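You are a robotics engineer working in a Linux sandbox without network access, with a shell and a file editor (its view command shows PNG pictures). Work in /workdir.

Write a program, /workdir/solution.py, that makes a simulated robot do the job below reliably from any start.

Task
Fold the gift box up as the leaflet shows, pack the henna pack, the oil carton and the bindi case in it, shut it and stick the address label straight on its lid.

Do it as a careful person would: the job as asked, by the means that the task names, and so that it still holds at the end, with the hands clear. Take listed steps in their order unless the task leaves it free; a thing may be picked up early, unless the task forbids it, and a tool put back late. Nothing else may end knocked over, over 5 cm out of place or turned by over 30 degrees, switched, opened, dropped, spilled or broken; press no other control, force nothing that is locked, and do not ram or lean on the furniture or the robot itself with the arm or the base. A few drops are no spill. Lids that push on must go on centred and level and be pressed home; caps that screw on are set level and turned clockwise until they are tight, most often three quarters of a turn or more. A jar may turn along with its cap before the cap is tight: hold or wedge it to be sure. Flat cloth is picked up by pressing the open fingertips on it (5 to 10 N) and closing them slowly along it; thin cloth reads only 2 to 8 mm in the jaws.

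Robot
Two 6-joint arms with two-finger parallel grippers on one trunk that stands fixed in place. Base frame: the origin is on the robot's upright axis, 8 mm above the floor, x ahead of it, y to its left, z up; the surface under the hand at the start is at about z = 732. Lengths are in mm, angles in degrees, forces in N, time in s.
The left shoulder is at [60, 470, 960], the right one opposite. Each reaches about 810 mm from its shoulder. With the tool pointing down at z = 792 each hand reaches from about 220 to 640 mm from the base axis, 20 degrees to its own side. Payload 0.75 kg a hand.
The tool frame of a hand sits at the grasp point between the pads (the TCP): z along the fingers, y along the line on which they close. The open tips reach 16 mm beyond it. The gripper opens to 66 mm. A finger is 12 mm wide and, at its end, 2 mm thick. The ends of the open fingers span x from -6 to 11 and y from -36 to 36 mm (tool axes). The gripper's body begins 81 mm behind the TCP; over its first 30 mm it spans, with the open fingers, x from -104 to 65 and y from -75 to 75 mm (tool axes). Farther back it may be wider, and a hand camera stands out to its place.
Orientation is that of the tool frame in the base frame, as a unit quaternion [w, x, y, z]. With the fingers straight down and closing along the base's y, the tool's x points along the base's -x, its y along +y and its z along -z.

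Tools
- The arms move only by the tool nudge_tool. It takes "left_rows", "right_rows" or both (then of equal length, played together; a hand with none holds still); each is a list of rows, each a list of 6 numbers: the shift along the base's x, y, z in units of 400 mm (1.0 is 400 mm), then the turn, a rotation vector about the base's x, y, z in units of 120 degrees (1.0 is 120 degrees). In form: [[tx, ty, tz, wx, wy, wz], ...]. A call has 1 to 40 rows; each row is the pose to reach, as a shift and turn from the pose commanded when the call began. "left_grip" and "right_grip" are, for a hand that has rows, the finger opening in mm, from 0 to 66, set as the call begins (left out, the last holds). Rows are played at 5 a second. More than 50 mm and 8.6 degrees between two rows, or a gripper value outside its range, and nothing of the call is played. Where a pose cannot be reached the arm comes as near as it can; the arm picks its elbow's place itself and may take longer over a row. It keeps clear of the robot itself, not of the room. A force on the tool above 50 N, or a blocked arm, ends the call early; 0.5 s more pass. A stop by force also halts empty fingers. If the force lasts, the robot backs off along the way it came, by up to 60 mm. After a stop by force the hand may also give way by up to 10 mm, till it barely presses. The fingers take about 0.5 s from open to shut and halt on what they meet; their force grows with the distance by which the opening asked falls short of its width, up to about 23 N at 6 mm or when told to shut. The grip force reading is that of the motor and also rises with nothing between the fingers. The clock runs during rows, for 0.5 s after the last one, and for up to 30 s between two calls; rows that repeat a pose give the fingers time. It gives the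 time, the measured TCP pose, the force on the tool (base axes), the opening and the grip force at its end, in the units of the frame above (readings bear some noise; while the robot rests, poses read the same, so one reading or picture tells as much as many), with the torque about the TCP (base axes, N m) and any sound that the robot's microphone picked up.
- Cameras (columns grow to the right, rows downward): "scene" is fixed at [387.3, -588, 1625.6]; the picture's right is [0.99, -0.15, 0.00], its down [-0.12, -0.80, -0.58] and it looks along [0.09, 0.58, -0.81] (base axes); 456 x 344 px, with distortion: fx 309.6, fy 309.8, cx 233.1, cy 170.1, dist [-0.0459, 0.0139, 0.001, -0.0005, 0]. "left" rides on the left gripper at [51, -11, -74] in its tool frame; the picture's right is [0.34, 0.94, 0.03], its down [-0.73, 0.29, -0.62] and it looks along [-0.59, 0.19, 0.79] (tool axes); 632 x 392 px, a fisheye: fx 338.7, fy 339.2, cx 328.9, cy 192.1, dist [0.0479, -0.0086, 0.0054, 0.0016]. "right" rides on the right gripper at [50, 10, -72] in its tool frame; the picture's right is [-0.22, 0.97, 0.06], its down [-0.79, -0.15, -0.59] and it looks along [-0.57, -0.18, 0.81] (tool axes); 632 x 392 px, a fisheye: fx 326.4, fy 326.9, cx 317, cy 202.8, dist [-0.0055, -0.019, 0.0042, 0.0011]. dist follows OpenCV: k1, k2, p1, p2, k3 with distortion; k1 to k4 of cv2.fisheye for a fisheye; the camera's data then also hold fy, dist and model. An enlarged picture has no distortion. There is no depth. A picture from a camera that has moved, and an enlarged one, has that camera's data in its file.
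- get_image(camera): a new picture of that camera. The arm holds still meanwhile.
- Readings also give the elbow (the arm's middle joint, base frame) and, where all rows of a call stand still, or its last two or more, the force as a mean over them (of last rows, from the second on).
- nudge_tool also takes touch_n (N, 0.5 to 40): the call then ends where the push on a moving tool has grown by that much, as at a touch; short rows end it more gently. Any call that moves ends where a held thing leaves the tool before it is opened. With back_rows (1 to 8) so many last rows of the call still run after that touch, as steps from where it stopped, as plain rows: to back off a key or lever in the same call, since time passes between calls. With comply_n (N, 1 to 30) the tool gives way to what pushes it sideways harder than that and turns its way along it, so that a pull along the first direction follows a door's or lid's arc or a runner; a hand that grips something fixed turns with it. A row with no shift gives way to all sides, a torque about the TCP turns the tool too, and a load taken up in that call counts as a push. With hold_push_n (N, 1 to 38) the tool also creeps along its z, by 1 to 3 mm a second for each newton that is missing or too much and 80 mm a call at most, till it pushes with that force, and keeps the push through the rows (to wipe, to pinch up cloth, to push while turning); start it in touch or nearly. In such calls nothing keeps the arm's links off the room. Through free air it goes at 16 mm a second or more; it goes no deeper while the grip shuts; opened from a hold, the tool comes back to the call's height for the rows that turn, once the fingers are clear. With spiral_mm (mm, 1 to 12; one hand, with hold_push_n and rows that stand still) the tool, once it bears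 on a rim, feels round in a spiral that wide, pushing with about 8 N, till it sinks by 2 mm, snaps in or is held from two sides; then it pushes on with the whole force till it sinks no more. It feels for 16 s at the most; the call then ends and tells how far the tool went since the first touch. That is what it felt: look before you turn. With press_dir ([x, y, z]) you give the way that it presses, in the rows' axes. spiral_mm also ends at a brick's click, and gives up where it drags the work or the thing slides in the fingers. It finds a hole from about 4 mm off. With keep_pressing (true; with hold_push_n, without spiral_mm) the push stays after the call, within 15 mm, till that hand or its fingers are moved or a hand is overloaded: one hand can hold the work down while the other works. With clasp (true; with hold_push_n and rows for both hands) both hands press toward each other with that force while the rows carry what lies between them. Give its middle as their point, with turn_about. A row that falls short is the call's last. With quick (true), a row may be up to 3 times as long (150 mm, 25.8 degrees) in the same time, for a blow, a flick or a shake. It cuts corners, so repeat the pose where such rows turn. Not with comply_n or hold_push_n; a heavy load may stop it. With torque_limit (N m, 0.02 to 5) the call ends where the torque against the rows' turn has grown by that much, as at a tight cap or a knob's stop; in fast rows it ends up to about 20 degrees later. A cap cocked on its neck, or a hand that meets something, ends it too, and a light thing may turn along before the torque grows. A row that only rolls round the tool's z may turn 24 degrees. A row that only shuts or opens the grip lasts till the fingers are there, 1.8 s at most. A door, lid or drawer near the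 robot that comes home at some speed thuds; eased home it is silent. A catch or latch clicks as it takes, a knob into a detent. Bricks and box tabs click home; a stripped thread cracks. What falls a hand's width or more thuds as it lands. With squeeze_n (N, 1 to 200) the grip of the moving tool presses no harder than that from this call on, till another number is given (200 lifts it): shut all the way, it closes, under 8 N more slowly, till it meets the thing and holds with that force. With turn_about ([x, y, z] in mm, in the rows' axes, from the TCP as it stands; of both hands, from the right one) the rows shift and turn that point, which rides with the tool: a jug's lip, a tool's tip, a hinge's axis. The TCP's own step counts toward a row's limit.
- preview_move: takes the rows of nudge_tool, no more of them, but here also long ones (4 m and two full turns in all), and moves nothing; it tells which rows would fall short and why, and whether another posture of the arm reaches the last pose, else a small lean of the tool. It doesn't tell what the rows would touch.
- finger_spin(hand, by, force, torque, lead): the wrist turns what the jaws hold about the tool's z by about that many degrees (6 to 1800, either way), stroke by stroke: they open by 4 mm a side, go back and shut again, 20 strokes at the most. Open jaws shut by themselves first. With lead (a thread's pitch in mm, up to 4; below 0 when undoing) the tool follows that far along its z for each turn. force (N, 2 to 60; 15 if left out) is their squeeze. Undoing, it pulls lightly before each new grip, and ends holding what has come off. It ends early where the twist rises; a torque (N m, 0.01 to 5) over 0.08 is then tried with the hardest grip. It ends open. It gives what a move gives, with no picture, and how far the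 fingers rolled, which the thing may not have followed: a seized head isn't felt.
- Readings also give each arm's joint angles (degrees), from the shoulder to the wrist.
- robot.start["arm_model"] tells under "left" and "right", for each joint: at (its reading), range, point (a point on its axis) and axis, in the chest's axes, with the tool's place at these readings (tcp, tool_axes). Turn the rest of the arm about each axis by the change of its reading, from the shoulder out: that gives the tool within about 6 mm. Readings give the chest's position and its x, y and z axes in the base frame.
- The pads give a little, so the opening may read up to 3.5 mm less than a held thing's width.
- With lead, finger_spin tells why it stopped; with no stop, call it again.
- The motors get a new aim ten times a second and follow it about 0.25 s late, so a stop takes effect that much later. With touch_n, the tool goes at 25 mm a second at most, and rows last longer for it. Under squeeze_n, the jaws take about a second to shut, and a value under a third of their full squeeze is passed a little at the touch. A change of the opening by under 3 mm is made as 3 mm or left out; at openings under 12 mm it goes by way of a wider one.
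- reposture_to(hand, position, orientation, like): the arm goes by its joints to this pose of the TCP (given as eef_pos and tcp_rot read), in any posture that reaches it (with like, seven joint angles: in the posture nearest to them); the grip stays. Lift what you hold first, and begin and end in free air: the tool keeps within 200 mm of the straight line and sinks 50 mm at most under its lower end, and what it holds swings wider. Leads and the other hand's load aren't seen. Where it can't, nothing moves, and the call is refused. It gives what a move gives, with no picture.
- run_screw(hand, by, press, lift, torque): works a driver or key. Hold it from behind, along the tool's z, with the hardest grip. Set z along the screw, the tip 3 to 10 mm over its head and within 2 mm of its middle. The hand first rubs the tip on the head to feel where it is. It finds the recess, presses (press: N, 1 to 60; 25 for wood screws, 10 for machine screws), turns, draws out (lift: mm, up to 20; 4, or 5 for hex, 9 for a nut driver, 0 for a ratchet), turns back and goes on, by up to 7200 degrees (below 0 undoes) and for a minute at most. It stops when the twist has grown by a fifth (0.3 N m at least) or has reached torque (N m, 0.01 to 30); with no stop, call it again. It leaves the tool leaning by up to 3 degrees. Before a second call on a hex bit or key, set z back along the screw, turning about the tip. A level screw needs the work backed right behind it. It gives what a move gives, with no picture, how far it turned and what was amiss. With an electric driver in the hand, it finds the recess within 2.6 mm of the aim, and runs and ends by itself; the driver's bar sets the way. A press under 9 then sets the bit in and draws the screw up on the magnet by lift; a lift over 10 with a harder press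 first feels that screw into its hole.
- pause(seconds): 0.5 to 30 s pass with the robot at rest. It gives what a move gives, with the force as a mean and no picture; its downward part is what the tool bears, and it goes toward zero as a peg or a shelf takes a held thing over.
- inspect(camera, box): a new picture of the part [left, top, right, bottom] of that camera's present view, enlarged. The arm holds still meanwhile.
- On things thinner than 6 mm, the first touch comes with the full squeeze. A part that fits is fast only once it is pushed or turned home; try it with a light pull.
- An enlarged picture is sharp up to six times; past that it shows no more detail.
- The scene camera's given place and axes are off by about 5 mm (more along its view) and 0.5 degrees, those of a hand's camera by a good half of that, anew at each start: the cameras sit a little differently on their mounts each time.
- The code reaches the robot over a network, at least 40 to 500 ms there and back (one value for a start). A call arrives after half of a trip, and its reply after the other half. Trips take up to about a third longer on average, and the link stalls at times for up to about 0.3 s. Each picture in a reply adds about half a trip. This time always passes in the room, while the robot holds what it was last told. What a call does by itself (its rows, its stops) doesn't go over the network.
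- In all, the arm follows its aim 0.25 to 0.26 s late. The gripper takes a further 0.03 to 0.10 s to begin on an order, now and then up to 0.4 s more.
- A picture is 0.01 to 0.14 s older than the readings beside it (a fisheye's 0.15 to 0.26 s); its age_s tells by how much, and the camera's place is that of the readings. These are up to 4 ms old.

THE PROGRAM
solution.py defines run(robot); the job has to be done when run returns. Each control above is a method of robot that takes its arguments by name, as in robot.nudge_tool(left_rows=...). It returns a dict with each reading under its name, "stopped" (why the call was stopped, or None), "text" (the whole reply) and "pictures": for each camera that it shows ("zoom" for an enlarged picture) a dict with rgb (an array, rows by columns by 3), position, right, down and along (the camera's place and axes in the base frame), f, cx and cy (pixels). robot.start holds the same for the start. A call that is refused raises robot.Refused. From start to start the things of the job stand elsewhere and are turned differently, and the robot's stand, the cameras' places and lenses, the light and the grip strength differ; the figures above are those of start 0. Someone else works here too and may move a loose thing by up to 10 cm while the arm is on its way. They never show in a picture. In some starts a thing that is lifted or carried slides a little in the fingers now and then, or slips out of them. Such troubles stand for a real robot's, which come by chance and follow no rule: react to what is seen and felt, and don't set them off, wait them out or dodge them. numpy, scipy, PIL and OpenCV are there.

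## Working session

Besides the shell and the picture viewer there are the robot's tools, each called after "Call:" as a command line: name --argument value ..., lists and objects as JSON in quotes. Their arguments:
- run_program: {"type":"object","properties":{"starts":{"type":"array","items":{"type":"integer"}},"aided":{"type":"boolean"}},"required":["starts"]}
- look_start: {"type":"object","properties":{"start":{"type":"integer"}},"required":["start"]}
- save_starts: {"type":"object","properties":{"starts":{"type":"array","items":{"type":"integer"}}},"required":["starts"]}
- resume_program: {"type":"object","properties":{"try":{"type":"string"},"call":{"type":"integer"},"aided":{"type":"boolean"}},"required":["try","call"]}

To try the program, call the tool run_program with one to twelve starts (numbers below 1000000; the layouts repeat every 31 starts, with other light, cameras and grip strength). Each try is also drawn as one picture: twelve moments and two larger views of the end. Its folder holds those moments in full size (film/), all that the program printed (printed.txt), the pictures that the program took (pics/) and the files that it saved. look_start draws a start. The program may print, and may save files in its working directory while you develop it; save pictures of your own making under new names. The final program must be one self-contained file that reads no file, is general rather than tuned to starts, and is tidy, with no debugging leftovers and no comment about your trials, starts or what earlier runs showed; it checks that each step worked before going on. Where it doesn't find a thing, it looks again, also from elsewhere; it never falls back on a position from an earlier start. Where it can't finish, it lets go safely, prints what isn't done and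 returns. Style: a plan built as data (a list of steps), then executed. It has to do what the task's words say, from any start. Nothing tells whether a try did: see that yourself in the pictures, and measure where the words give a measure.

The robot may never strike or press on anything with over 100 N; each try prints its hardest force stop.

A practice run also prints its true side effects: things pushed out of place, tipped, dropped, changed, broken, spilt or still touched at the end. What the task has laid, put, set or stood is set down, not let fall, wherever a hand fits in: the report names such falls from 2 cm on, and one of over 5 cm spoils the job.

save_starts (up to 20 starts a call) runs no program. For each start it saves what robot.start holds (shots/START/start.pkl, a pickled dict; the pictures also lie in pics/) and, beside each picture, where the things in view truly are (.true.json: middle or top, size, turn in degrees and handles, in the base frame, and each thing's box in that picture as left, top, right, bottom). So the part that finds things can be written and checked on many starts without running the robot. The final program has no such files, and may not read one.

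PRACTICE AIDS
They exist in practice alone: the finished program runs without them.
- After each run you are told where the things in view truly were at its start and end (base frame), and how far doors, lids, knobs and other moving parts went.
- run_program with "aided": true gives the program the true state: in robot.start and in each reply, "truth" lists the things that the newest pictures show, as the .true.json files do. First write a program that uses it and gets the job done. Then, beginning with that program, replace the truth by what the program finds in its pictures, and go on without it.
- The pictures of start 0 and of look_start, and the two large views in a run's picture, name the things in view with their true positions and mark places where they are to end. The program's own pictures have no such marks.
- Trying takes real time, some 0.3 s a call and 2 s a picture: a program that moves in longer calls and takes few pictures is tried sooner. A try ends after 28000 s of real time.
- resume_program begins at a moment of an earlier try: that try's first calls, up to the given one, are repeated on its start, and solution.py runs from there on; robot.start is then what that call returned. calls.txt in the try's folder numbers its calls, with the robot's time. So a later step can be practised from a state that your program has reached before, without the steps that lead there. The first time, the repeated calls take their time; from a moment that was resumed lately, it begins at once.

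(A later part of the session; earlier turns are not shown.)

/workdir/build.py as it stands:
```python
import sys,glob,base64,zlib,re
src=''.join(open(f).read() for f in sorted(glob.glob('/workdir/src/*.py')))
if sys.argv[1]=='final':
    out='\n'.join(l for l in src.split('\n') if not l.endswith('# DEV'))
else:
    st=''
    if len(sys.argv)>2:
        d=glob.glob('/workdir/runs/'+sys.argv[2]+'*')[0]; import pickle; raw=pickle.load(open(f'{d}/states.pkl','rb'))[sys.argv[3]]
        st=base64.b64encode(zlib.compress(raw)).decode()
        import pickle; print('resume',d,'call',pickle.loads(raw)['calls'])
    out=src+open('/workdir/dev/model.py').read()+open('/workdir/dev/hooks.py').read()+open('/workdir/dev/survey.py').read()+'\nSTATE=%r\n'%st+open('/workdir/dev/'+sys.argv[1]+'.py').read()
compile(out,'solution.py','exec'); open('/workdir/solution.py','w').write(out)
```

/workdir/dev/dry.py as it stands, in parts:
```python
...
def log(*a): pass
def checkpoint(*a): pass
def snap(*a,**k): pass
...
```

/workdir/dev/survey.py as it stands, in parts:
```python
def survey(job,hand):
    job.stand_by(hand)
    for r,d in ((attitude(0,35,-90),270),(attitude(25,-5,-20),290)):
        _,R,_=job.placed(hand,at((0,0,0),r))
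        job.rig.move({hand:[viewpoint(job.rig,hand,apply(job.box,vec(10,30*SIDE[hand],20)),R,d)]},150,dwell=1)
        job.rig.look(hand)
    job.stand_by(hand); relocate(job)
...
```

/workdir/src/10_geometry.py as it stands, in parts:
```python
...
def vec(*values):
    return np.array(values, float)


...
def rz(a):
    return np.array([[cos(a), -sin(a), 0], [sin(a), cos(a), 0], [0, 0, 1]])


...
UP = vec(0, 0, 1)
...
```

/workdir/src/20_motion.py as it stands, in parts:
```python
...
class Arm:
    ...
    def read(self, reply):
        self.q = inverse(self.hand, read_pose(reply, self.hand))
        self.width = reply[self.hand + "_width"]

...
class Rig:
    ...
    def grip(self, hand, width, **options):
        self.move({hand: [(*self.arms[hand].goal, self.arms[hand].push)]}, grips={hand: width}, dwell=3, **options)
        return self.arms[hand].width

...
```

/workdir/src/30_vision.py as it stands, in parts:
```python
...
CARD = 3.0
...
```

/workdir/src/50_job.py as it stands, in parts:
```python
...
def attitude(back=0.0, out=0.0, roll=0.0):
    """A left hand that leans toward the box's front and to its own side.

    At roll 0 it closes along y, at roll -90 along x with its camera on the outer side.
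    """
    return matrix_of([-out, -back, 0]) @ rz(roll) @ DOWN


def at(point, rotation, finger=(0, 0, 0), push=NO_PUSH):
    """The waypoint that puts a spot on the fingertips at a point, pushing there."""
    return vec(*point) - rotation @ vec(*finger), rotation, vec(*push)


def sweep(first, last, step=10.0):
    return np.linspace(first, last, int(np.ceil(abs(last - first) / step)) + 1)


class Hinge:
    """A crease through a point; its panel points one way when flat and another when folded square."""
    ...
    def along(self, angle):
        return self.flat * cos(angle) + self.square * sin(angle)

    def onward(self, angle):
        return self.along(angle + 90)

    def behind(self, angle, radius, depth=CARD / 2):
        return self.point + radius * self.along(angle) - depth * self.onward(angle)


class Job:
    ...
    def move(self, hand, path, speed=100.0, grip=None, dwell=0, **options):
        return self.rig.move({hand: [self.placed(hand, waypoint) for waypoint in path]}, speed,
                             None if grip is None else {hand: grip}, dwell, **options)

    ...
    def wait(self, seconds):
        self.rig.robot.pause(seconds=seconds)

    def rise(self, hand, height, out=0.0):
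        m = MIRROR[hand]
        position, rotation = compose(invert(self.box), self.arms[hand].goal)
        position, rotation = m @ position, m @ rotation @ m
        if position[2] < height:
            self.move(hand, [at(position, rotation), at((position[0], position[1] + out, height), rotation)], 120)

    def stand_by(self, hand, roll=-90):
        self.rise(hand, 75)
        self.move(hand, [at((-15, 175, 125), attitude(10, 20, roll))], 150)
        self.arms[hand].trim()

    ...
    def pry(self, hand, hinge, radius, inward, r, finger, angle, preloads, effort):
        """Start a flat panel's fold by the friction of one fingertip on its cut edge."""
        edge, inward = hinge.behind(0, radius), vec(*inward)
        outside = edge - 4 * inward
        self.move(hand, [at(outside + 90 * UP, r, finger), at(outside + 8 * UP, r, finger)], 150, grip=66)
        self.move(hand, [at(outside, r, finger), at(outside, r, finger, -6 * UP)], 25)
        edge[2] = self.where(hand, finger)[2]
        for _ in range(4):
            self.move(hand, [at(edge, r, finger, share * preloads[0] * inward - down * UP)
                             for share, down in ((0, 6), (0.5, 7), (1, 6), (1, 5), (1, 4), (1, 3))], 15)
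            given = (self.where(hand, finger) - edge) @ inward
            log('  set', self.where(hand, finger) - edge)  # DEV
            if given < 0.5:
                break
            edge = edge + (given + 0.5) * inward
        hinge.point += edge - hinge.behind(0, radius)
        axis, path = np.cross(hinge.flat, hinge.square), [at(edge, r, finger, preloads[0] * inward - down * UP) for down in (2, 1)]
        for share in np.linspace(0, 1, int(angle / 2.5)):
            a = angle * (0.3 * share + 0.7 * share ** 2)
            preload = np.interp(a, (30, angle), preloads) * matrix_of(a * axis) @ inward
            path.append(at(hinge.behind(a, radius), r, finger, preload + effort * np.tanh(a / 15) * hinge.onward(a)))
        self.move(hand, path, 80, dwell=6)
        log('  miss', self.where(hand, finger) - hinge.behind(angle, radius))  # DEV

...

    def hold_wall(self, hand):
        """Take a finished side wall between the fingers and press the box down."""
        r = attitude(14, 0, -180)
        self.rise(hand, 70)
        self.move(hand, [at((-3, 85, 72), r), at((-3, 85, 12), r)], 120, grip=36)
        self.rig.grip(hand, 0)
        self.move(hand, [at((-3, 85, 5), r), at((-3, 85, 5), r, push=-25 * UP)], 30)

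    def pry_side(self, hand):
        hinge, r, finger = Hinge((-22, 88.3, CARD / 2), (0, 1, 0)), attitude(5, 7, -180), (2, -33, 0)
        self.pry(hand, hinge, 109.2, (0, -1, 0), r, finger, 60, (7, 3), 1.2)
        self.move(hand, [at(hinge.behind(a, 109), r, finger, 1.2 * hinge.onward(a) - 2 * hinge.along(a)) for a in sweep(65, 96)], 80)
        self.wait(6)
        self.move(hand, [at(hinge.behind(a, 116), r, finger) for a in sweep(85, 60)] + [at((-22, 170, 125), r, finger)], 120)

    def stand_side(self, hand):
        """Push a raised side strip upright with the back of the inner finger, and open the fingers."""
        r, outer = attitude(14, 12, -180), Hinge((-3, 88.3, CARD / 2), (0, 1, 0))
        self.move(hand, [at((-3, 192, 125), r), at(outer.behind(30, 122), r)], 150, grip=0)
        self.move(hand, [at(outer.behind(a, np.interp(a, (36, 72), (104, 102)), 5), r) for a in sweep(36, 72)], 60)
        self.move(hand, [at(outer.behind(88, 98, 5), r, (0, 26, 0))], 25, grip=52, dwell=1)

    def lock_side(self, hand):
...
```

```bash
cd /workdir && cat src/10_geometry.py src/20_motion.py
```

```text
"""Fold a roll-end gift box, pack three gifts in it, shut it and label its lid.

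Lengths are in mm and angles in degrees. A pose is a pair (position, rotation matrix).
The box frame has its origin on the table under the middle of the box's floor,
x from the front wall to the back wall, y to the left and z up.
"""
import re

import cv2
import numpy as np
from scipy import ndimage as ndi
from scipy.optimize import least_squares
from scipy.spatial.transform import Rotation

HANDS = ("left", "right")
SIDE = {"left": 1.0, "right": -1.0}
OTHER = {"left": "right", "right": "left"}


class Failed(Exception):
    """A step did not work and cannot be mended."""


# ---------------------------------------------------------------- geometry

def vec(*values):
    return np.array(values, float)


def unit(v):
    return v / np.linalg.norm(v, axis=-1, keepdims=True)


def cos(angle):
    return np.cos(np.radians(angle))


def sin(angle):
    return np.sin(np.radians(angle))


def atan2(y, x):
    return np.degrees(np.arctan2(y, x))


def acos(c):
    return np.degrees(np.arccos(np.clip(c, -1, 1)))


def wrap(angle, period=360.0):
    return (angle + period / 2) % period - period / 2


def rx(a):
    return np.array([[1, 0, 0], [0, cos(a), -sin(a)], [0, sin(a), cos(a)]])


def ry(a):
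    return np.array([[cos(a), 0, sin(a)], [0, 1, 0], [-sin(a), 0, cos(a)]])


def rz(a):
    return np.array([[cos(a), -sin(a), 0], [sin(a), cos(a), 0], [0, 0, 1]])


def turn_of(matrix):
    return Rotation.from_matrix(matrix).as_rotvec(degrees=True)


def matrix_of(turn):
    return Rotation.from_rotvec(turn, degrees=True).as_matrix()


def compose(a, b):
    return a[0] + a[1] @ b[0], a[1] @ b[1]


def invert(a):
    return -a[1].T @ a[0], a[1].T


def apply(pose, points):
    return np.asarray(points, float) @ pose[1].T + pose[0]


def blend(a, b, share):
    return a[0] + share * (b[0] - a[0]), matrix_of(share * turn_of(b[1] @ a[1].T)) @ a[1]


def yaw_of(pose):
    return atan2(pose[1][1, 0], pose[1][0, 0])


UP = vec(0, 0, 1)
DOWN = ry(180)

# ---------------------------------------------------------------- arm kinematics

UPPER_ARM, FOREARM, WRIST_TO_TCP, ELBOW_CRANK = 305.94, 300.0, 199.8, 11.31
TCP_TO_TIP = 16.0
JOINT_LOW = vec(-170, -100, 22, -170, 8, -170)
JOINT_HIGH = vec(170, 68, 174, 170, 123, 170)


def shoulder(hand):
    return vec(60, 470 * SIDE[hand], 960)


def chain(hand, q):
    """The TCP pose, and a point on each joint's axis and that axis."""
    s = -SIDE[hand]
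    waist = rz(s * q[0])
    fore = waist @ ry(q[1] + q[2])
    rolled = fore @ rz(s * q[3])
    tool = rolled @ ry(q[4]) @ rz(s * q[5])
    root = shoulder(hand)
    elbow = root + waist @ ry(q[1] + ELBOW_CRANK)[:, 2] * UPPER_ARM
    wrist = elbow + fore[:, 2] * FOREARM
    points = np.array([root, root, elbow, wrist, wrist, wrist])
    axes = np.array([s * UP, waist[:, 1], waist[:, 1], s * fore[:, 2], rolled[:, 1], s * tool[:, 2]])
    return (wrist + tool[:, 2] * WRIST_TO_TCP, tool), points, axes


def forward(hand, q):
    return chain(hand, q)[0]


def inverse(hand, pose):
    """Joint angles, elbow up, for a TCP pose."""
    s = -SIDE[hand]
    w = pose[0] - pose[1][:, 2] * WRIST_TO_TCP - shoulder(hand)
    bearing, reach = atan2(w[1], w[0]), np.linalg.norm(w)
    lift = acos((UPPER_ARM ** 2 + reach ** 2 - FOREARM ** 2) / (2 * UPPER_ARM * reach))
    bend = acos((reach ** 2 - UPPER_ARM ** 2 - FOREARM ** 2) / (2 * UPPER_ARM * FOREARM))
    upper = atan2(np.hypot(w[0], w[1]), w[2]) - lift - ELBOW_CRANK
    elbow = bend + ELBOW_CRANK
    m = (rz(bearing) @ ry(upper + elbow)).T @ pose[1]
    return vec(s * bearing, upper, elbow, s * atan2(m[1, 2], m[0, 2]), acos(m[2, 2]), s * atan2(m[2, 1], -m[2, 0]))


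def gravity_load(hand, q):
    """Rough torque of the arm's own weight on each joint, in N m."""
    (_, tool), points, axes = chain(hand, q)
    root, elbow, wrist = points[0], points[2], points[3]
    links = ((0.8, root + 0.7 * (elbow - root), 2), (0.75, elbow + 0.6 * (wrist - elbow), 3),
             (0.9, wrist + tool @ vec(-12, 0, 90), 6))
    load = np.zeros(6)
    for mass, centre, n in links:
        lever = centre - points[:n]
        load[:n] += 0.00981 * mass * (lever[:, 0] * axes[:n, 1] - lever[:, 1] * axes[:n, 0])
    return load


def read_pose(reply, hand):
    w, x, y, z = reply[hand + "_tcp_rot"]
    return vec(*reply[hand + "_eef_pos"]), Rotation.from_quat([x, y, z, w]).as_matrix()


# ---------------------------------------------------------------- motion

class Arm:
    """One arm: where its fingertips truly are, and what to command to get them somewhere."""

    SAG = vec(0, -0.15, -0.13, -0.55, -0.4, 0)
    FRICTION = vec(0.28, 0.7, 0.38, 0.1, 0.1, 0.3)
    COMPLIANCE = vec(0.6, 0.21, 0.26, 0.85, 0.5, 1.5)
    push = np.zeros(3)
    lead = np.zeros(6)
    trims = 12

    def __init__(self, hand, reply):
        self.hand = hand
        self.offset, self.flex, self.shift = np.zeros(6), np.zeros(6), np.zeros(3)
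        self.sag, self.friction = self.SAG.copy(), self.FRICTION.copy()
        self.heading = np.zeros(6)
        self.history = []
        self.read(reply)
        self.aim = self.q.copy()
        self.command = forward(hand, self.motor_angles(self.q, self.heading))[0], DOWN

    def read(self, reply):
        self.q = inverse(self.hand, read_pose(reply, self.hand))
        self.width = reply[self.hand + "_width"]

    def tip_at(self, q):
        p, r = forward(self.hand, q + self.offset + self.flex * gravity_load(self.hand, q))
        return p + self.shift + TCP_TO_TIP * r[:, 2], r

    @property
    def tip(self):
        return self.tip_at(self.q)

    @property
    def goal(self):
        return self.tip_at(self.aim)

    def joints_for(self, tip):
        q = inverse(self.hand, (tip[0] - self.shift - TCP_TO_TIP * tip[1][:, 2], tip[1])) - self.offset
        return q - self.flex * gravity_load(self.hand, q - self.flex * gravity_load(self.hand, q))

    def reaches(self, tip):
        q = self.joints_for(tip)
        return bool(np.all(q > JOINT_LOW) and np.all(q < JOINT_HIGH))

    def motor_angles(self, q, heading):
        return q + self.sag * gravity_load(self.hand, q) + self.friction * heading

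    def rows_for(self, steps):
        """Rows that lead the joints by their sag, their friction and the push wanted at each pose."""
        origin, rows = self.command, []
        for tip, self.push in steps:
            q = self.joints_for(tip)
            _, points, axes = chain(self.hand, q)
            lead = self.COMPLIANCE * np.sum(np.cross(tip[0] - points, self.push) * axes, 1) / 1000
            self.heading = np.clip(self.heading + (q + lead - self.aim - self.lead) / 0.1, -1, 1)
            self.aim, self.lead = q, lead
            self.command = forward(self.hand, self.motor_angles(q, self.heading) + lead)
            rows.append(np.r_[(self.command[0] - origin[0]) / 400, turn_of(self.command[1] @ origin[1].T) / 120].tolist())
        return rows

    def halt(self):
        """After a stop the robot commands the pose at which the arm stays where it is."""
        self.command = forward(self.hand, self.q + 0.85 * self.sag * gravity_load(self.hand, self.q))
        self.aim, self.push, self.lead, self.heading, self.trims = self.q, np.zeros(3), np.zeros(6), np.zeros(6), 1

    def trim(self):
        """After a move through free air: correct the command's zero by the running mean of the misses."""
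        self.trims += 1
        self.command = blend(self.command, forward(self.hand, self.motor_angles(self.q, self.heading)), 1 / self.trims)

    def remember(self):
        self.history.append((self.command, self.q, self.heading, gravity_load(self.hand, self.q)))

    def learn_servo(self):
        """Fit sag, friction and the command's zero to the moves remembered in free air."""
        spread = np.r_[[6.0] * 3, [0.3] * 3, 0.001, 0.02, 0.02, 0.1, 0.1, 0.001, 0.3 * self.FRICTION]

        def misfit(x):
            errors = [inverse(self.hand, (p + x[:3], r @ matrix_of(x[3:6]))) - q
                      - (self.SAG + x[6:12]) * load - (self.FRICTION + x[12:]) * heading
                      for (p, r), q, heading, load in self.history]
            return np.r_[(np.array(errors) / vec(0.08, 0.2, 0.2, 0.2, 0.2, 0.2)).ravel(), x / spread]

        x = least_squares(misfit, np.zeros(18), loss="soft_l1", max_nfev=8).x
        self.command = self.command[0] + x[:3], self.command[1] @ matrix_of(x[3:6])
        self.sag, self.friction = self.SAG + x[6:12], self.FRICTION + x[12:]
        self.history = []


class Rig:
    """Both arms and the cameras."""

    def __init__(self, robot):
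        self.robot = robot
        self.reply = robot.start
        self.arms = {hand: Arm(hand, robot.start) for hand in HANDS}
        self.mounts = {hand: compose(invert(self.arms[hand].tip), camera_pose(robot.start["pictures"][hand]))
                       for hand in HANDS}

    def spread(self, paths, speed):
        """Each hand's waypoints as one (pose, push) for each row."""
        tips = {hand: [(self.arms[hand].goal, self.arms[hand].push)] for hand in paths}
        for leg in range(max(len(path) for path in paths.values())):
            ends = {}
            for hand, path in paths.items():
                position, rotation, push = (*path[min(leg, len(path) - 1)], np.zeros(3))[:3]
                ends[hand] = *tips[hand][-1], (position, rotation), push
            count = max(max(np.linalg.norm(b[0] - a[0]) / min(speed / 5, 32), np.linalg.norm(g - f) / 5,
                            np.linalg.norm(turn_of(b[1] @ a[1].T)) / min(speed / 10, 5.5)) for a, f, b, g in ends.values())
            count = max(1, int(np.ceil(count - 1e-3)))
            for hand, (a, f, b, g) in ends.items():
                tips[hand] += [(blend(a, b, t), f + t * (g - f)) for t in np.arange(1, count + 1) / count]
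        return {hand: poses[1:] for hand, poses in tips.items()}

    def move(self, paths, speed=100.0, grips=None, dwell=0, **options):
        """Lead the fingertips through (position, rotation[, push]) at `speed` mm/s; two paths go in step.

        Returns all that the robot told meanwhile.
        """
        tips = {hand: poses + poses[-1:] * dwell for hand, poses in self.spread(paths, speed).items()}
        for hand, poses in tips.items():
            if not all(self.arms[hand].reaches(pose) for pose, _ in poses):
                raise Failed(f"the {hand} hand cannot reach along its path")
        heard = ""
        for first in range(0, len(next(iter(tips.values()))), 40):
            call = {hand + "_rows": self.arms[hand].rows_for(poses[first:first + 40]) for hand, poses in tips.items()}
            call.update({hand + "_grip": float(width) for hand, width in (grips or {}).items() if first == 0})
            heard += self.play(dict(call, **options))
            if self.reply["stopped"]:
                rest = {hand: [(*arm.goal, arm.push)] for hand, arm in self.arms.items()}
                for arm in self.arms.values():
                    arm.halt()
                if "left the tool" not in self.reply["stopped"]:
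                    raise Failed("a hand ran into something")
                row = first + int(re.search(r"\d+", self.reply["stopped"]).group())
                rest.update({hand: [(*pose, push) for pose, push in poses[min(row, len(poses)) - 1:]] for hand, poses in tips.items()})
                return heard + self.move(rest, speed, grips, **options)
        return heard

    def play(self, call):
        self.reply = self.robot.nudge_tool(**call)
        for arm in self.arms.values():
            arm.read(self.reply)
        if "out of reach" in self.reply["text"]:
            raise Failed("a pose was out of reach")
        return self.reply["text"]

    def grip(self, hand, width, **options):
        self.move({hand: [(*self.arms[hand].goal, self.arms[hand].push)]}, grips={hand: width}, dwell=3, **options)
        return self.arms[hand].width

    def look(self, camera):
        picture = self.robot.get_image(camera=camera)["pictures"][camera]
        pose = compose(self.arms[camera].tip, self.mounts[camera]) if camera in HANDS else camera_pose(picture)
        return View(picture, pose)
```

```bash
cd /workdir && ./L 042 40 190 | head -30; echo; ./L 043 80 190 | head -20
```

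```text
runs/042_start1
10:42
#202 R [-12 -72 75] e[-0.4 0.8 -0.3] F[3 3 -3] w50 | box[388,36,745] y-3 t0 F=88 B=88 lid=1 Lfe=99 Lbe=86 Lw=-1 Rfe=89 Rbe=89 Ro=90 Rt=95 Ri=84 Rw=-10 
#203 R [-15 -175 125] e[0.3 0 0.4] F[4 4 -1] w50 |  
#204 R [-3 -85 12] e[-1.3 -0.3 0 ] F[-0 0 2] w36 |  
#205 R [-3 -85 12] e[-2 -0.3 -1.5] F[-1 -1 1] w8 | box[387,34,745] Rbe=90 Rt=94 Ri=86 
#206 R [-3 -85 5] e[-1.6 -0.4 5.4] F[-1 -2 31] w8 |  
#207 L [-24 169 12] e[-2.3 0.4 -0.5] F[2 -0 2] w66 |  
#208 L [-24 169 4] e[-3.1 0.9 0.7] F[-2 2 15] w66 |  
#209 L [-24 165 5] e[-2.1 -0.1 0.6] F[-1 9 -2] w66 |  
  set [-2.28 -0.11  0.66]
#210 L [-24 91 110] e[-1.8 0.3 -2.7] F[-5 4 -0] w66 | box[388,34,745] Lo=63 Lt=9 Li=8 
  miss [-1.9   0.35 -2.48]
  snap 2 pry box[388, 34, 745] y-3 t0 F=88 B=88? lid=1? Lfe=99 Lbe=86? Lo=63? Lt=9 Li=8 Lw=-1 Rfe=90 Rbe=90 Ro=90 Rt=94 Ri=86 Rw=-10?
== checkpoint raised2 call 212 t 529 cpu 0 box[388, 34, 745] y-3 t0 F=88 B=88? lid=1? Lfe=99 Lbe=86? Lo=63? Lt=9 Li=8 Lw=-1 Rfe=90 Rbe=90 Ro=90 Rt=94 Ri=86 Rw=-10?

runs/043_start1
10:42
#202 R [-12 -72 75] e[-0.4 0.8 -0.3] F[3 3 -3] w50 | box[388,36,745] y-3 t0 F=88 B=88 lid=1 Lfe=99 Lbe=86 Lw=-1 Rfe=89 Rbe=89 Ro=90 Rt=95 Ri=84 Rw=-10 
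#203 R [-15 -175 125] e[0.3 0 0.4] F[4 4 -1] w50 |  
#204 R [-3 -85 12] e[-1.3 -0.3 0 ] F[-0 0 2] w36 |  
#205 R [-3 -85 12] e[-2 -0.3 -1.5] F[-1 -1 1] w8 | box[387,34,745] Rt=94 Ri=86 
#206 R [-3 -85 5] e[-1.6 -0.4 5.4] F[-1 -2 31] w8 |  
#207 L [-24 169 12] e[-2.3 1 -0.6] F[2 -0 2] w66 |  
#208 L [-24 169 4] e[-2.5 0.7 0.9] F[-1 2 16] w66 |  
#209 L [-24 165 5] e[-1.7 -0.1 0.8] F[-2 8 -2] w66 |  
  set [-1.87 -0.05  0.86]
#210 L [-24 111 100] e[-3.6 -2.8 -1.8] F[-4 3 -0] w66 | box[388,34,745] Lo=6 
  miss [-3.42 -2.8  -1.82]
#211 L [-24 46 115] e[-3.3 -0.7 -2.7] F[-3 5 -0] w66 |  
#213 L [-24 137 129] e[0.6 -0.7 0.7] F[4 -4 -1] w66 | box[387,34,745] B=89 Lt=-2 
#214 L [-3 195 61] e[-2.3 0.2 -1.1] F[1 -1 2] w0 | Li=-1 
#215 L [-3 125 97] e[-0.8 1.3 -1.7] F[-3 4 0] w0 |  
#216 L [-2 122 94] e[-0.4 1 -2 ] F[-2 3 1] w52 |  
#217 L [-2 76 34] e[-3.1 2.1 -3.4] F[0 -2 2] w52 |  
#218 L [-3 70 35] e[-2.6 1.7 -3.3] F[-3 4 2] w42 | box[387,33,745] 
```

View /workdir/runs/043_start1/film.png

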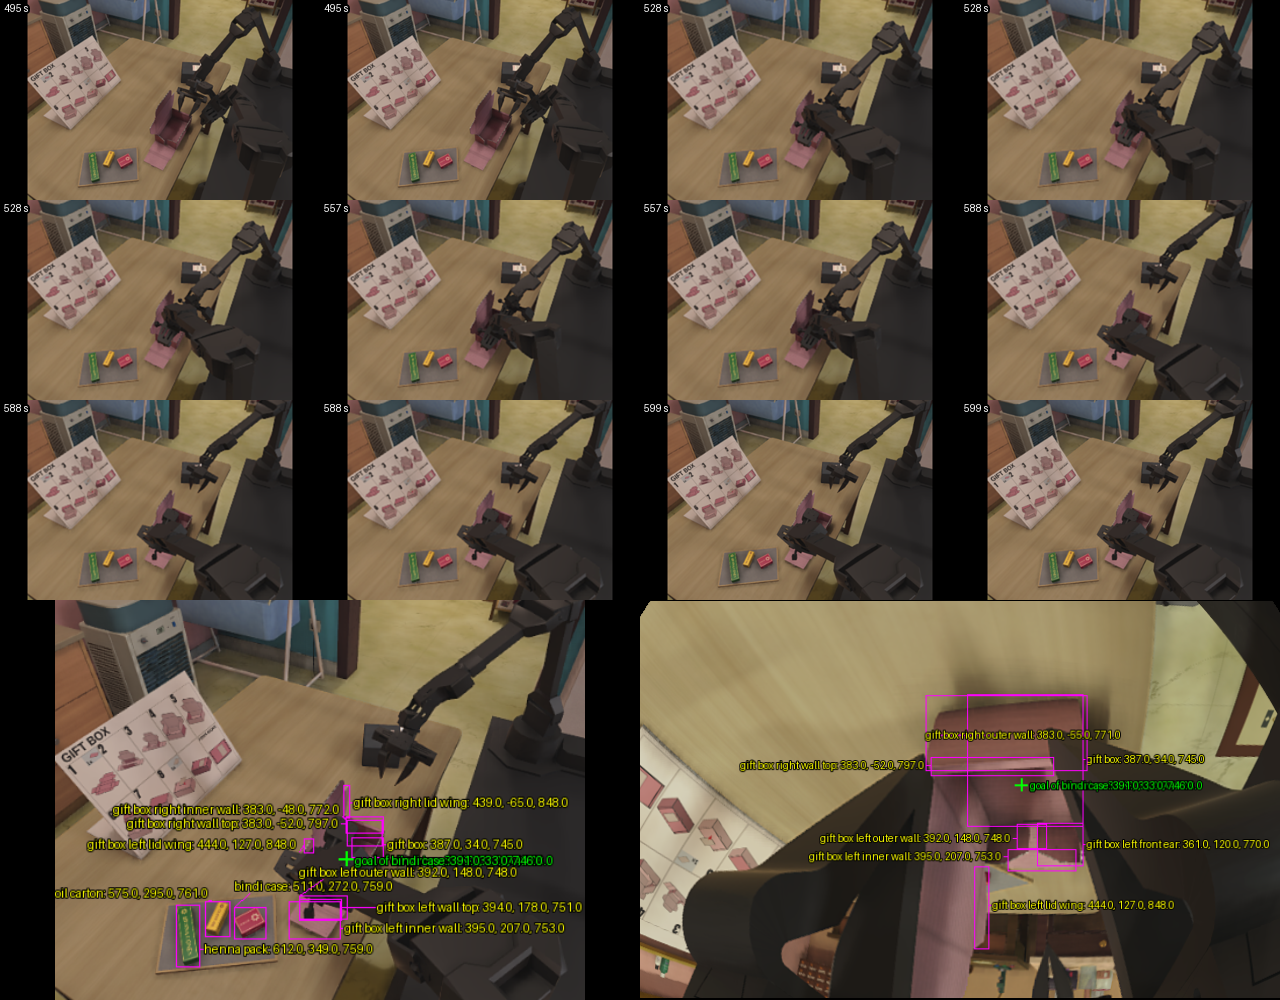

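```bash
cd /workdir && python3 - <<'E'
import re
s=open('src/50_job.py').read()
s=s.replace("np.interp(a, (30, angle), preloads)","np.interp(a, (0.42 * angle, angle), preloads)")
a=s.index("    def pry_side"); b=s.index("    def stand_side")
s=s[:a]+'''    def pry_side(self, hand):
        hinge, tip, pad = Hinge((-22, 88.3, CARD / 2), (0, 1, 0)), (2, -33, 0), (2, -33, -9)
        r = attitude(5, 7, -180)
        self.pry(hand, hinge, 109.2, (0, -1, 0), r, tip, 30, (8, 7), 1.2)
        clear = at(hinge.behind(28, 121), r, tip)
        r = attitude(5, 25, -180)
        self.move(hand, [clear, at(hinge.behind(18, 121), r, pad), at(hinge.behind(5.5, 117), r, pad)], 80)
        self.move(hand, [at(hinge.behind(5.5, 109), r, pad, -2 * hinge.along(5.5))], 25)
        self.move(hand, [at(hinge.behind(a, 109 - a / 16), r, pad, 1.2 * hinge.onward(a) - max(0, 4 - a / 20) * hinge.along(a))
                         for a in sweep(8, 96, 8)], 80)
        self.wait(4)
        self.move(hand, [at(hinge.behind(a, 116), r, tip) for a in sweep(85, 60)] + [at((-22, 170, 125), r, tip)], 120)

'''+s[b:]
open('src/50_job.py','w').write(s)
E
cat > dev/e3.py <<'E'
def experiment(job):
    job.stand_by('right',-180); job.hold_wall('right')
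    job.pry_side('left'); checkpoint('raised2'); job.stand_side('left'); log(job.lock_side('left'))
    job.move('right',[at((-3,85,7),attitude(14,0,-180))]); job.rig.grip('right',36); job.stand_by('right'); survey(job,'left'); survey(job,'right');  checkpoint('sides'); snap('done')
E
python3 dev/dry.py e3 041 ears3 2>&1 | tail; python3 build.py e3 041 ears3
```

```text
  _m/pry/pry_side L wide -257 rail 1
  _m/pry/pry_side L wide -255 rail 0
  _m/pry/pry_side L wide -253 rail 0
  _m/pry_side L jump -346 5; joint -10 j5 4; wide -287 rail 7
  _m/pry_side L wide -283 rail 0
  _m/pry_side L jump -356 4; joint -10 j5 4; wide -277 rail 0
  _m/pry_side L joint -0 j5 6
  _m/lock_side L hands 7 rail/rail 3
resume /workdir/runs/041_start1 call 201
```

Call:
resume_program --try "041_start1" --call 201 --aided true

```text
start 1: the program ran to its end; ended at 526 s after 9 calls; force stops 0; side effects: bk box right side is still touched; bk box right inner is still touched; bk box left inner is still touched; picture: runs/044_start1/film.png
truly, at the start (base frame, mm): gift box middle [384.0, 35.0, 745.0], turned -93.0 degrees; henna pack middle [612.0, 349.0, 759.0], turned 135.0 degrees; gift box inside top [388.0, 34.0, 746.0], turned -93.0 degrees; oil carton middle [575.0, 295.0, 761.0], turned 101.0 degrees; bindi case middle [511.0, 272.0, 759.0], turned 57.0 degrees; address label middle [411.0, -401.0, 818.0], turned -70.0 degrees; gift box left inner wall middle [394.0, 208.0, 745.0], turned to -0.0 degrees (shut 90.0, open 0.0); gift box left wall top middle [392.0, 179.0, 745.0], turned to -0.0 degrees (shut 90.0, open 0.0); gift box left outer wall middle [390.0, 149.0, 745.0], turned to -0.0 degrees (shut 90.0, open 0.0); gift box left front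 ear middle [313.0, 146.0, 745.0], turned to -0.0 degrees (shut 90.0, open 0.0); gift box right front ear middle [301.0, -68.0, 745.0], turned to -0.0 degrees (shut 90.0, open 0.0); gift box left back ear middle [466.0, 137.0, 745.0], turned to 0.0 degrees (shut 90.0, open 0.0); gift box right outer wall middle [377.0, -80.0, 745.0], turned to -0.0 degrees (shut 90.0, open 0.0); gift box right wall top middle [376.0, -110.0, 745.0], turned to -0.0 degrees (shut 90.0, open 0.0); gift box front wall middle [306.0, 39.0, 745.0], turned to 0.0 degrees (shut 90.0, open 0.0); gift box right inner wall middle [374.0, -139.0, 745.0], turned to -0.0 degrees (shut 90.0, open 0.0)
truly, at the end (base frame, mm): gift box middle [388.0, 34.0, 745.0], turned -93.0 degrees; henna pack middle [612.0, 349.0, 759.0], turned 135.0 degrees; gift box inside top [392.0, 33.0, 746.0], turned -93.0 degrees; oil carton middle [575.0, 295.0, 761.0], turned 101.0 degrees; bindi case middle [511.0, 272.0, 759.0], turned 57.0 degrees; address label middle [411.0, -401.0, 818.0], turned -70.0 degrees; gift box right outer wall middle [383.0, -55.0, 771.0], turned to 90.0 degrees (shut 90.0, open 0.0); gift box right inner wall middle [384.0, -48.0, 771.0], turned to 86.2 degrees (shut 90.0, open 0.0); gift box right wall top middle [383.0, -51.0, 797.0], turned to 94.4 degrees (shut 90.0, open 0.0); gift box right back ear middle [413.0, -53.0, 770.0], turned to 89.5 degrees (shut 90.0, open 0.0); gift box left inner wall middle [395.0, 196.0, 783.0], turned to 13.3 degrees (shut 90.0, open 0.0); gift box left wall top middle [394.0, 175.0, 763.0], turned to 14.4 degrees (shut 90.0, open 0.0); gift box left outer wall middle [393.0, 147.0, 753.0], turned to 18.2 degrees (shut 90.0, open 0.0); gift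 box left front ear middle [361.0, 116.0, 770.0], turned to 99.2 degrees (shut 90.0, open 0.0); gift box front wall middle [335.0, 36.0, 771.0], turned to 88.3 degrees (shut 90.0, open 0.0); gift box left back ear middle [421.0, 118.0, 770.0], turned to 86.4 degrees (shut 90.0, open 0.0)
truly, parts that move: gift box left inner wall turns from 90 (shut) to 0 (open) degrees: -0 at the start, -0.2 to 13.3 on the way, 13.3 at the end; gift box left wall top turns from 90 (shut) to 0 (open) degrees: -0 at the start, -0.1 to 14.4 on the way, 14.4 at the end; gift box left outer wall turns from 90 (shut) to 0 (open) degrees: -0 at the start, -0 to 18.2 on the way, 18.2 at the end; gift box left front ear turns from 90 (shut) to 0 (open) degrees: -0 at the start, -0 to 99.4 on the way, 99.2 at the end; gift box right front ear turns from 90 (shut) to 0 (open) degrees: -0 at the start, -0 to -0 on the way, -0 at the end; gift box left back ear turns from 90 (shut) to 0 (open) degrees: 0 at the start, 0 to 86.5 on the way, 86.4 at the end; gift box right outer wall turns from 90 (shut) to 0 (open) degrees: -0 at the start, -0 to 90 on the way, 90 at the end; gift box right wall top turns from 90 (shut) to 0 (open) degrees: -0 at the start, -0 to 95.5 on the way, 94.4 at the end
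Failed: the left hand cannot reach along its path

END box[388, 34, 745] y-3 t0 F=88 B=88? lid=1? Lfe=99 Lbe=86 Lo=18 Lt=14 Li=13 Lw=-1 Rfe=89? Rbe=89? Ro=90 Rt=94 Ri=86 Rw=-10?
```

```bash
cd /workdir && ./L 044 80 190 | head -36
```

```text
runs/044_start1
10:44
#202 R [-12 -72 75] e[-0.4 0.8 -0.3] F[3 3 -3] w50 | box[388,36,745] y-3 t0 F=88 B=88 lid=1 Lfe=99 Lbe=86 Lw=-1 Rfe=89 Rbe=89 Ro=90 Rt=95 Ri=84 Rw=-10 
#203 R [-15 -175 125] e[0.4 0.2 0.5] F[4 4 -0] w50 |  
#204 R [-3 -85 12] e[-1.1 -1.7 -0.7] F[-0 -1 2] w36 |  
#205 R [-3 -85 12] e[-0.5 -0.4 -1.1] F[1 2 2] w8 | box[387,34,745] Rt=94 Ri=86 
#206 R [-3 -85 5] e[-0.1 -0.4 5.8] F[1 1 29] w8 |  
#207 L [-24 169 12] e[-2.1 0.6 -1.5] F[3 -0 3] w66 |  
#208 L [-24 169 4] e[-2.2 -0 1.1] F[-1 2 15] w66 |  
#209 L [-24 165 5] e[-1.9 -0.4 0.5] F[-1 9 -2] w66 |  
  set [-1.92 -0.4   0.49]
#210 L [-24 151 60] e[-1.6 -3.9 1.1] F[-1 3 -3] w66 | box[388,34,745] Lo=18 Lt=14 Li=13 
  miss [-1.25 -3.92  0.99]
Traceback (most recent call last):
<run_path>.Failed: the left hand cannot reach along its path
```

```bash
cd /workdir && cat dev/dry.py dev/model.py && cat src/35_model.py
```

```text
# dry run of an experiment with ideal motion: reach, plate, hand-hand and table clearances; draws moments
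exec(open('/workdir/dev/lib.py').read()); exec(open('/workdir/dev/model.py').read())
exec(open('/workdir/dev/survey.py').read())
SHOTS=[]; VERBOSE=True; WORST={}
def log(*a): pass
def checkpoint(*a): pass
def snap(*a,**k): pass
def tstate(): return ''
def relocate(job): pass
class Dev: pass
Rig.look=lambda *a:None
class FakeRobot:
    def pause(s,**k): return {}
def dry_job(x=380,y=0,yaw=0,z=742,state=None):
    rig=Rig.__new__(Rig); rig.robot=FakeRobot(); rig.arms={}; rig.reply=__import__('collections').defaultdict(lambda:None,text='')
    st=state or pickle.loads(pickle.load(open('/workdir/runs/006_start1/states.pkl','rb'))['cal']); rig.mounts=st['rig']['mounts']
    for h in HANDS:
        a=rig.arms[h]=Arm.__new__(Arm); a.__dict__.update(st['arms'][h])
    job=Job(rig); job.box=(vec(x,y,z),rz(yaw)); rig.job=job
    if state: job.__dict__.update(st['job'])
    return job
def _rows(self,steps):
    self.todo=steps; return []
def _play(self,call):
    import inspect
    who='/'.join(f.function for f in inspect.stack()[2:6] if f.function not in('move','<module>','experiment','<lambda>','dry'))
    hs=[h for h in HANDS if h+'_rows' in call]; res={}
    cards={n:apply(p,edge_points(PANELS[n][3],8)[0]+1.5*UP) for n,p in panel_poses(self.job.angles).items()}
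    def note(k,v):
        res[k]=min(res.get(k,(999,)),v)
    for h in hs:
        if h+'_grip' in call: self.arms[h].width=call[h+'_grip']
    for i in range(len(self.arms[hs[0]].todo)):
        for h in hs:
            a=self.arms[h]; t,a.push=a.todo[i]; q=a.joints_for(t); note('jump',(-np.abs(q-a.q).max(),i)); a.q=a.aim=q
            m=np.minimum(q-JOINT_LOW,JOINT_HIGH-q); note('joint',(m.min(),'j%d'%m.argmin(),i)); note('plate',(*plate_gap(h,t,a.width),i))
            for k,p in hand_model(a.width).items():
                b=apply(compose(invert(self.job.box),t),p[1])
                if not k.startswith('fin'): note('table',(b[:,2].min(),k,i))
                if (b[:,2]<82).any(): note('wide',(-np.abs(b[b[:,2]<82,1]).max(),k,i))
                if not k.startswith('fin'):
                    for n,c in cards.items(): note('card',((apply(compose(invert(t),self.job.box),c)@p[2][:,:3].T+p[2][:,3]).max(1).min(),k,n,i))
        L,R=self.arms['left'],self.arms['right']; note('hands',(*hand_gap(L.tip,L.width,R.tip,R.width),i))
    bad={k:v for k,v in res.items() if v[0]<dict(joint=2,plate=3,table=12,hands=8,wide=-240,card=2,jump=-25)[k]}
    if bad and VERBOSE: print(' ',who,hs[0][0].upper(),'; '.join('%s %.0f %s'%(k,v[0],' '.join(map(str,v[1:]))) for k,v in bad.items()))
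    return 'click'
Arm.rows_for=_rows; Rig.play=_play; _reaches=Arm.reaches
_move=Rig.move
def _m(self,*a,**k):
    Arm.reaches=lambda s,t:True
    try: return _move(self,*a,**k)
    finally: Arm.reaches=_reaches
Rig.move=_m
def render(hands,A,title='',eyes=((-1,0.0,0.25),(0,1,0.1),(-0.01,0,1)),size=330,scale=0.62):
    tris=[]
    for k,p in panel_polys(A).items():
        for i in range(1,len(p)-1): tris.append((p[[0,i,i+1]],(255,150,190)))
    for (t,w),c in zip(hands,((120,160,255),(130,220,130))):
        for v,_,_,sim in hand_model(w).values():
            for s in sim: tris.append((apply(t,v[s]),c))
    ims=[]
    for e in eyes:
        e=unit(vec(*e)); r=unit(np.cross(-e,UP)); u=np.cross(r,-e); M=np.array([r,-u,e]); im=np.full((size,size,3),255,np.uint8); Z=np.full((size,size),-1e9)
        for t,c in tris:
            p=(t-vec(20,0,90))@M.T*scale+[size/2,size/2,0]; n=np.cross(p[1]-p[0],p[2]-p[0])
            if np.linalg.norm(n)<1e-6: continue
            n=unit(n); m=np.zeros((size,size),np.uint8); cv2.fillConvexPoly(m,np.round(p[:,:2]).astype(np.int32),1); yy,xx=np.nonzero(m)
            z=np.clip(p[0,2]-(n[0]*(xx-p[0,0])+n[1]*(yy-p[0,1]))/(n[2]+1e-9),p[:,2].min(),p[:,2].max()); k=z>Z[yy,xx]
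            Z[yy[k],xx[k]]=z[k]; im[yy[k],xx[k]]=np.array(c)*(0.45+0.55*abs(n@unit(vec(.4,-.6,1))))
        ims.append(im)
    im=np.hstack(ims); cv2.putText(im,title,(3,14),0,.5,(0,0,0)); return im
def draw(job,title='',**A):
    import os
    if title not in os.environ.get('DRAW','').split(','): return
    SHOTS.append(render([(compose(invert(job.box),a.tip),a.width) for a in job.arms.values()],A,title))
def show(cols=1):
    while len(SHOTS)%cols: SHOTS.append(SHOTS[0]*0)
    save('m',np.vstack([np.hstack(SHOTS[i:i+cols]) for i in range(0,len(SHOTS),cols)]))
if len(sys.argv)>1 and sys.argv[0].endswith('dry.py'):
    exec(open('/workdir/dev/'+sys.argv[1]+'.py').read())
    if len(sys.argv)>3:
        experiment(dry_job(state=pickle.loads(pickle.load(open(glob.glob('/workdir/runs/'+sys.argv[2]+'*')[0]+'/states.pkl','rb'))[sys.argv[3]])))
    else:
        for pose in eval(sys.argv[2]) if len(sys.argv)>2 else [(384,35,-3)]:
            print(pose); experiment(dry_job(*pose))
    if SHOTS: show()
# ---- dev-only geometric model
import itertools
from scipy.spatial import ConvexHull
def _box(x,y,z): return np.array(list(itertools.product(x,y,z)),float)
def hand_parts(w):
    P={}
    for s in (1,-1):
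        h=w/2
        P['fin%+d'%s]=np.vstack([_box((-5,10),(s*h,s*(h+2)),(0,)),_box((-24,18),(s*h,s*(h+23)),(-55,)),_box((-29,27),(s*h,s*(h+28)),(-70,-88))])
    P['rail']=_box((-38,20),(-78,78),(-120,-90)); P['cam']=_box((35,65),(-30,30),(-125,-86))
    P['mount']=np.vstack([_box((-110,-62),(-24,24),(-155,-110)),_box((-40,),(-24,24),(-150,-125))]); P['body']=_box((-30,30),(-32,32),(-235,-120))
    return P
_H={}
def hand_model(w):
    w=int(round(w))
    if w not in _H:
        out={}
        for k,v in hand_parts(w).items():
            hull=ConvexHull(v); pts=[v]
            for a,b in {tuple(sorted(e)) for t in hull.simplices for e in itertools.combinations(t,2)}:
                pts.append(np.linspace(v[a],v[b],int(np.linalg.norm(v[a]-v[b])/7)+2))
            out[k]=(v,np.vstack(pts),hull.equations,hull.simplices)
        _H[w]=out
    return _H[w]
def hand_gap(ta,wa,tb,wb):
    best=(999,'')
    if np.linalg.norm(ta[0]-tb[0])>450: return best
    for (t1,w1,t2,w2,rev) in ((ta,wa,tb,wb,0),(tb,wb,ta,wa,1)):
        rel=compose(invert(t2),t1)
        for k,(v,pts,_,_) in hand_model(w1).items():
            p=apply(rel,pts)
            for k2,(_,_,eq,_) in hand_model(w2).items():
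                best=min(best,(float((p@eq[:,:3].T+eq[:,3]).max(1).min()),k2+'/'+k if rev else k+'/'+k2))
    return best
def plate_gap(hand,tip,w):
    q=inverse(hand,(tip[0]-16*tip[1][:,2],tip[1])); pts=chain(hand,q)[1]
    def d(p):
        e=np.c_[p[:,0]-171,p[:,2]-888]; return np.linalg.norm(np.maximum(e,0),axis=1)+np.minimum(e.max(1),0)
    return min([(float(d(apply(tip,m[1])).min()),k) for k,m in hand_model(w).items()]+[(float(d(np.linspace(pts[2],pts[3],30)).min())-32,'arm')])
def _sym(half): return half+[(x,-y) for x,y in half[::-1]]
def panel_polys(A):
    """A: dict short name -> angle; returns dict name -> mid-plane polygon in the box frame"""
    def H(p,ax,a): r=matrix_of(vec(*ax)*a); p=vec(*p,1.5); return p-r@p,r
    g=lambda k:A.get(k,0.)
    I=(np.zeros(3),np.eye(3)); F=H((-51.6,0),(0,1,0),g('F')); B=H((51.6,0),(0,-1,0),g('B')); L=compose(B,H((104.6,0),(0,-1,0),g('lid'))); T=compose(L,H((202.6,0),(0,-1,0),g('flap')))
    P={'base':(I,_sym([(-51.6,88.3),(51.6,88.3)])),'F':(F,_sym([(-103.7,85),(-51.6,85)])),'B':(B,_sym([(51.6,85),(104.6,85)])),'lid':(L,_sym([(104.6,77),(202.6,77)])),'flap':(T,_sym([(202.6,72),(229,72),(242.8,65.3),(249.2,51.7)]))}
    for n,s in (('L',1),('R',-1)):
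        m=lambda pts:[(x,s*y) for x,y in pts]; Y=lambda y,k:H((0,s*y),(s,0,0),g(n+k))
        ear=[(54.3,85),(101.6,85),(100,106.7),(85.9,131.4),(58.3,131.4),(54.3,127.4)]
        P[n+'be']=(compose(B,Y(85,'be')),m(ear)); P[n+'fe']=(compose(F,Y(85,'fe')),m([(-x,y) for x,y in ear]))
        O=Y(88.3,'o'); Tp=compose(O,Y(141.4,'t')); In=compose(Tp,Y(147.9,'i'))
        P[n+'o']=(O,m([(-52.3,88.3),(52.3,88.3),(52.3,141.4),(-52.3,141.4)])); P[n+'t']=(Tp,m([(-48.4,141.4),(48.4,141.4),(48,147.9),(-48,147.9)]))
        P[n+'i']=(In,m([(-48,147.9),(48,147.9),(45.4,197.5),(-45.4,197.5)]))
        P[n+'w']=(compose(L,Y(77,'w')),m([(105.8,77),(108.8,88.5),(118,100),(133,111.8),(148.5,120),(181.5,120),(196.1,77)]))
    return {k:apply(p,np.c_[np.array(pts),np.full(len(pts),1.5)]) for k,(p,pts) in P.items()}


# ---------------------------------------------------------------- the box as hinged panels

def both_halves(half):
    return half + [(x, -y) for x, y in half[::-1]]


def list_panels():
    """Name: (parent, a point on its crease, the way it lies from there when flat, its flat outline)."""
    ear = [(54.3, 85), (101.6, 85), (100, 106.7), (85.9, 131.4), (58.3, 131.4), (54.3, 127.4)]
    wing = [(105.8, 77), (108.8, 88.5), (118, 100), (133, 111.8), (148.5, 120), (181.5, 120), (196.1, 77)]
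    panels = {
        "floor": (None, None, None, both_halves([(-51.6, 88.3), (51.6, 88.3)])),
        "front": ("floor", (-51.6, 0), (-1, 0), both_halves([(-94.2, 3), (-98.5, 8.4), (-103.7, 10), (-103.7, 85), (-51.6, 85)])),
        "back": ("floor", (51.6, 0), (1, 0), both_halves([(51.6, 85), (104.6, 85)])),
        "lid": ("back", (104.6, 0), (1, 0), both_halves([(104.6, 77), (202.6, 77)])),
        "flap": ("lid", (202.6, 0), (1, 0), both_halves([(202.6, 72), (229, 72), (236.5, 70), (242.8, 65.3), (247.2, 59), (249.2, 51.7)]))}
    for side, s in SIDE.items():
        for name, parent, y, outline in (
                ("front ear", "front", 85, [(-x, y) for x, y in ear]),
                ("back ear", "back", 85, ear),
                ("wing", "lid", 77, wing),
                ("outer", "floor", 88.3, [(-52.3, 88.3), (52.3, 88.3), (52.3, 141.4), (-52.3, 141.4)]),
                ("top", side + " outer", 141.4, [(-48.4, 141.4), (48.4, 141.4), (48, 147.9), (-48, 147.9)]),
                ("inner", side + " top", 147.9, [(-48, 147.9), (48, 147.9), (45.4, 197.5), (-45.4, 197.5)])):
            panels[f"{side} {name}"] = parent, (0, s * y), (0, s), [(x, s * y) for x, y in outline]
    return panels


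PANELS = list_panels()


def panel_poses(angles):
    """For each panel, the pose that takes it from the flat blank to its place in the box's frame."""
    poses = {"floor": (np.zeros(3), np.eye(3))}
    for name, (parent, point, flat, _) in list(PANELS.items())[1:]:
        turn, pivot = matrix_of(angles.get(name, 0.0) * vec(flat[1], -flat[0], 0)), vec(*point, CARD / 2)
        poses[name] = compose(poses[parent], (pivot - turn @ pivot, turn))
    return poses
```

```bash
cd /workdir && python3 - <<'E'
s=open('src/50_job.py').read()
a=s.index("    def hold_wall"); b=s.index("    def pry_side")
s=s[:a]+'''    def hold_wall(self, hand, place=None):
        """Take a finished side wall between the fingers, draw the box to a place if one is given, and press it down."""
        r = attitude(14, 0, -180)
        self.rise(hand, 70)
        self.move(hand, [at((-3, 85, 72), r), at((-3, 85, 12), r)], 120, grip=36)
        self.rig.grip(hand, 0)
        if place is not None:
            self.box = place
            self.move(hand, [at((-3, 85, 12), r)], 50)
        self.move(hand, [at((-3, 85, 8), r), at((-3, 85, 8), r, push=-25 * UP)], 30)

    def free_wall(self, hand):
        self.move(hand, [at((-3, 85, 11), attitude(14, 0, -180))])
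        self.rig.grip(hand, 36)
        self.rise(hand, 75)

'''+s[b:]
open('src/50_job.py','w').write(s)
E
cat > dev/e3.py <<'E'
def experiment(job):
    job.stand_by('right',-180); job.hold_wall('right',(vec(380,-35,job.box[0][2]),rz(0))); survey(job,'left'); checkpoint('held')
    job.pry_side('left'); checkpoint('raised2'); job.stand_side('left'); log(job.lock_side('left'))
    job.stand_by('left'); job.free_wall('right'); job.stand_by('right'); survey(job,'left'); survey(job,'right');  checkpoint('sides'); snap('done')
E
python3 dev/dry.py e3 041 ears3 2>&1 | grep -v wide; python3 dev/dry.py e3 041 ears3 2>&1 | grep 'joint'; python3 build.py e3 041 ears3
```

```text
  _m/lock_side L hands 8 rail/rail 3
  _m/pry_side L joint -12 j5 7; wide -287 rail 7
  _m/pry_side L joint -11 j5 0; wide -283 rail 0
  _m/pry_side L joint -8 j5 0; wide -277 rail 0
resume /workdir/runs/041_start1 call 201
```

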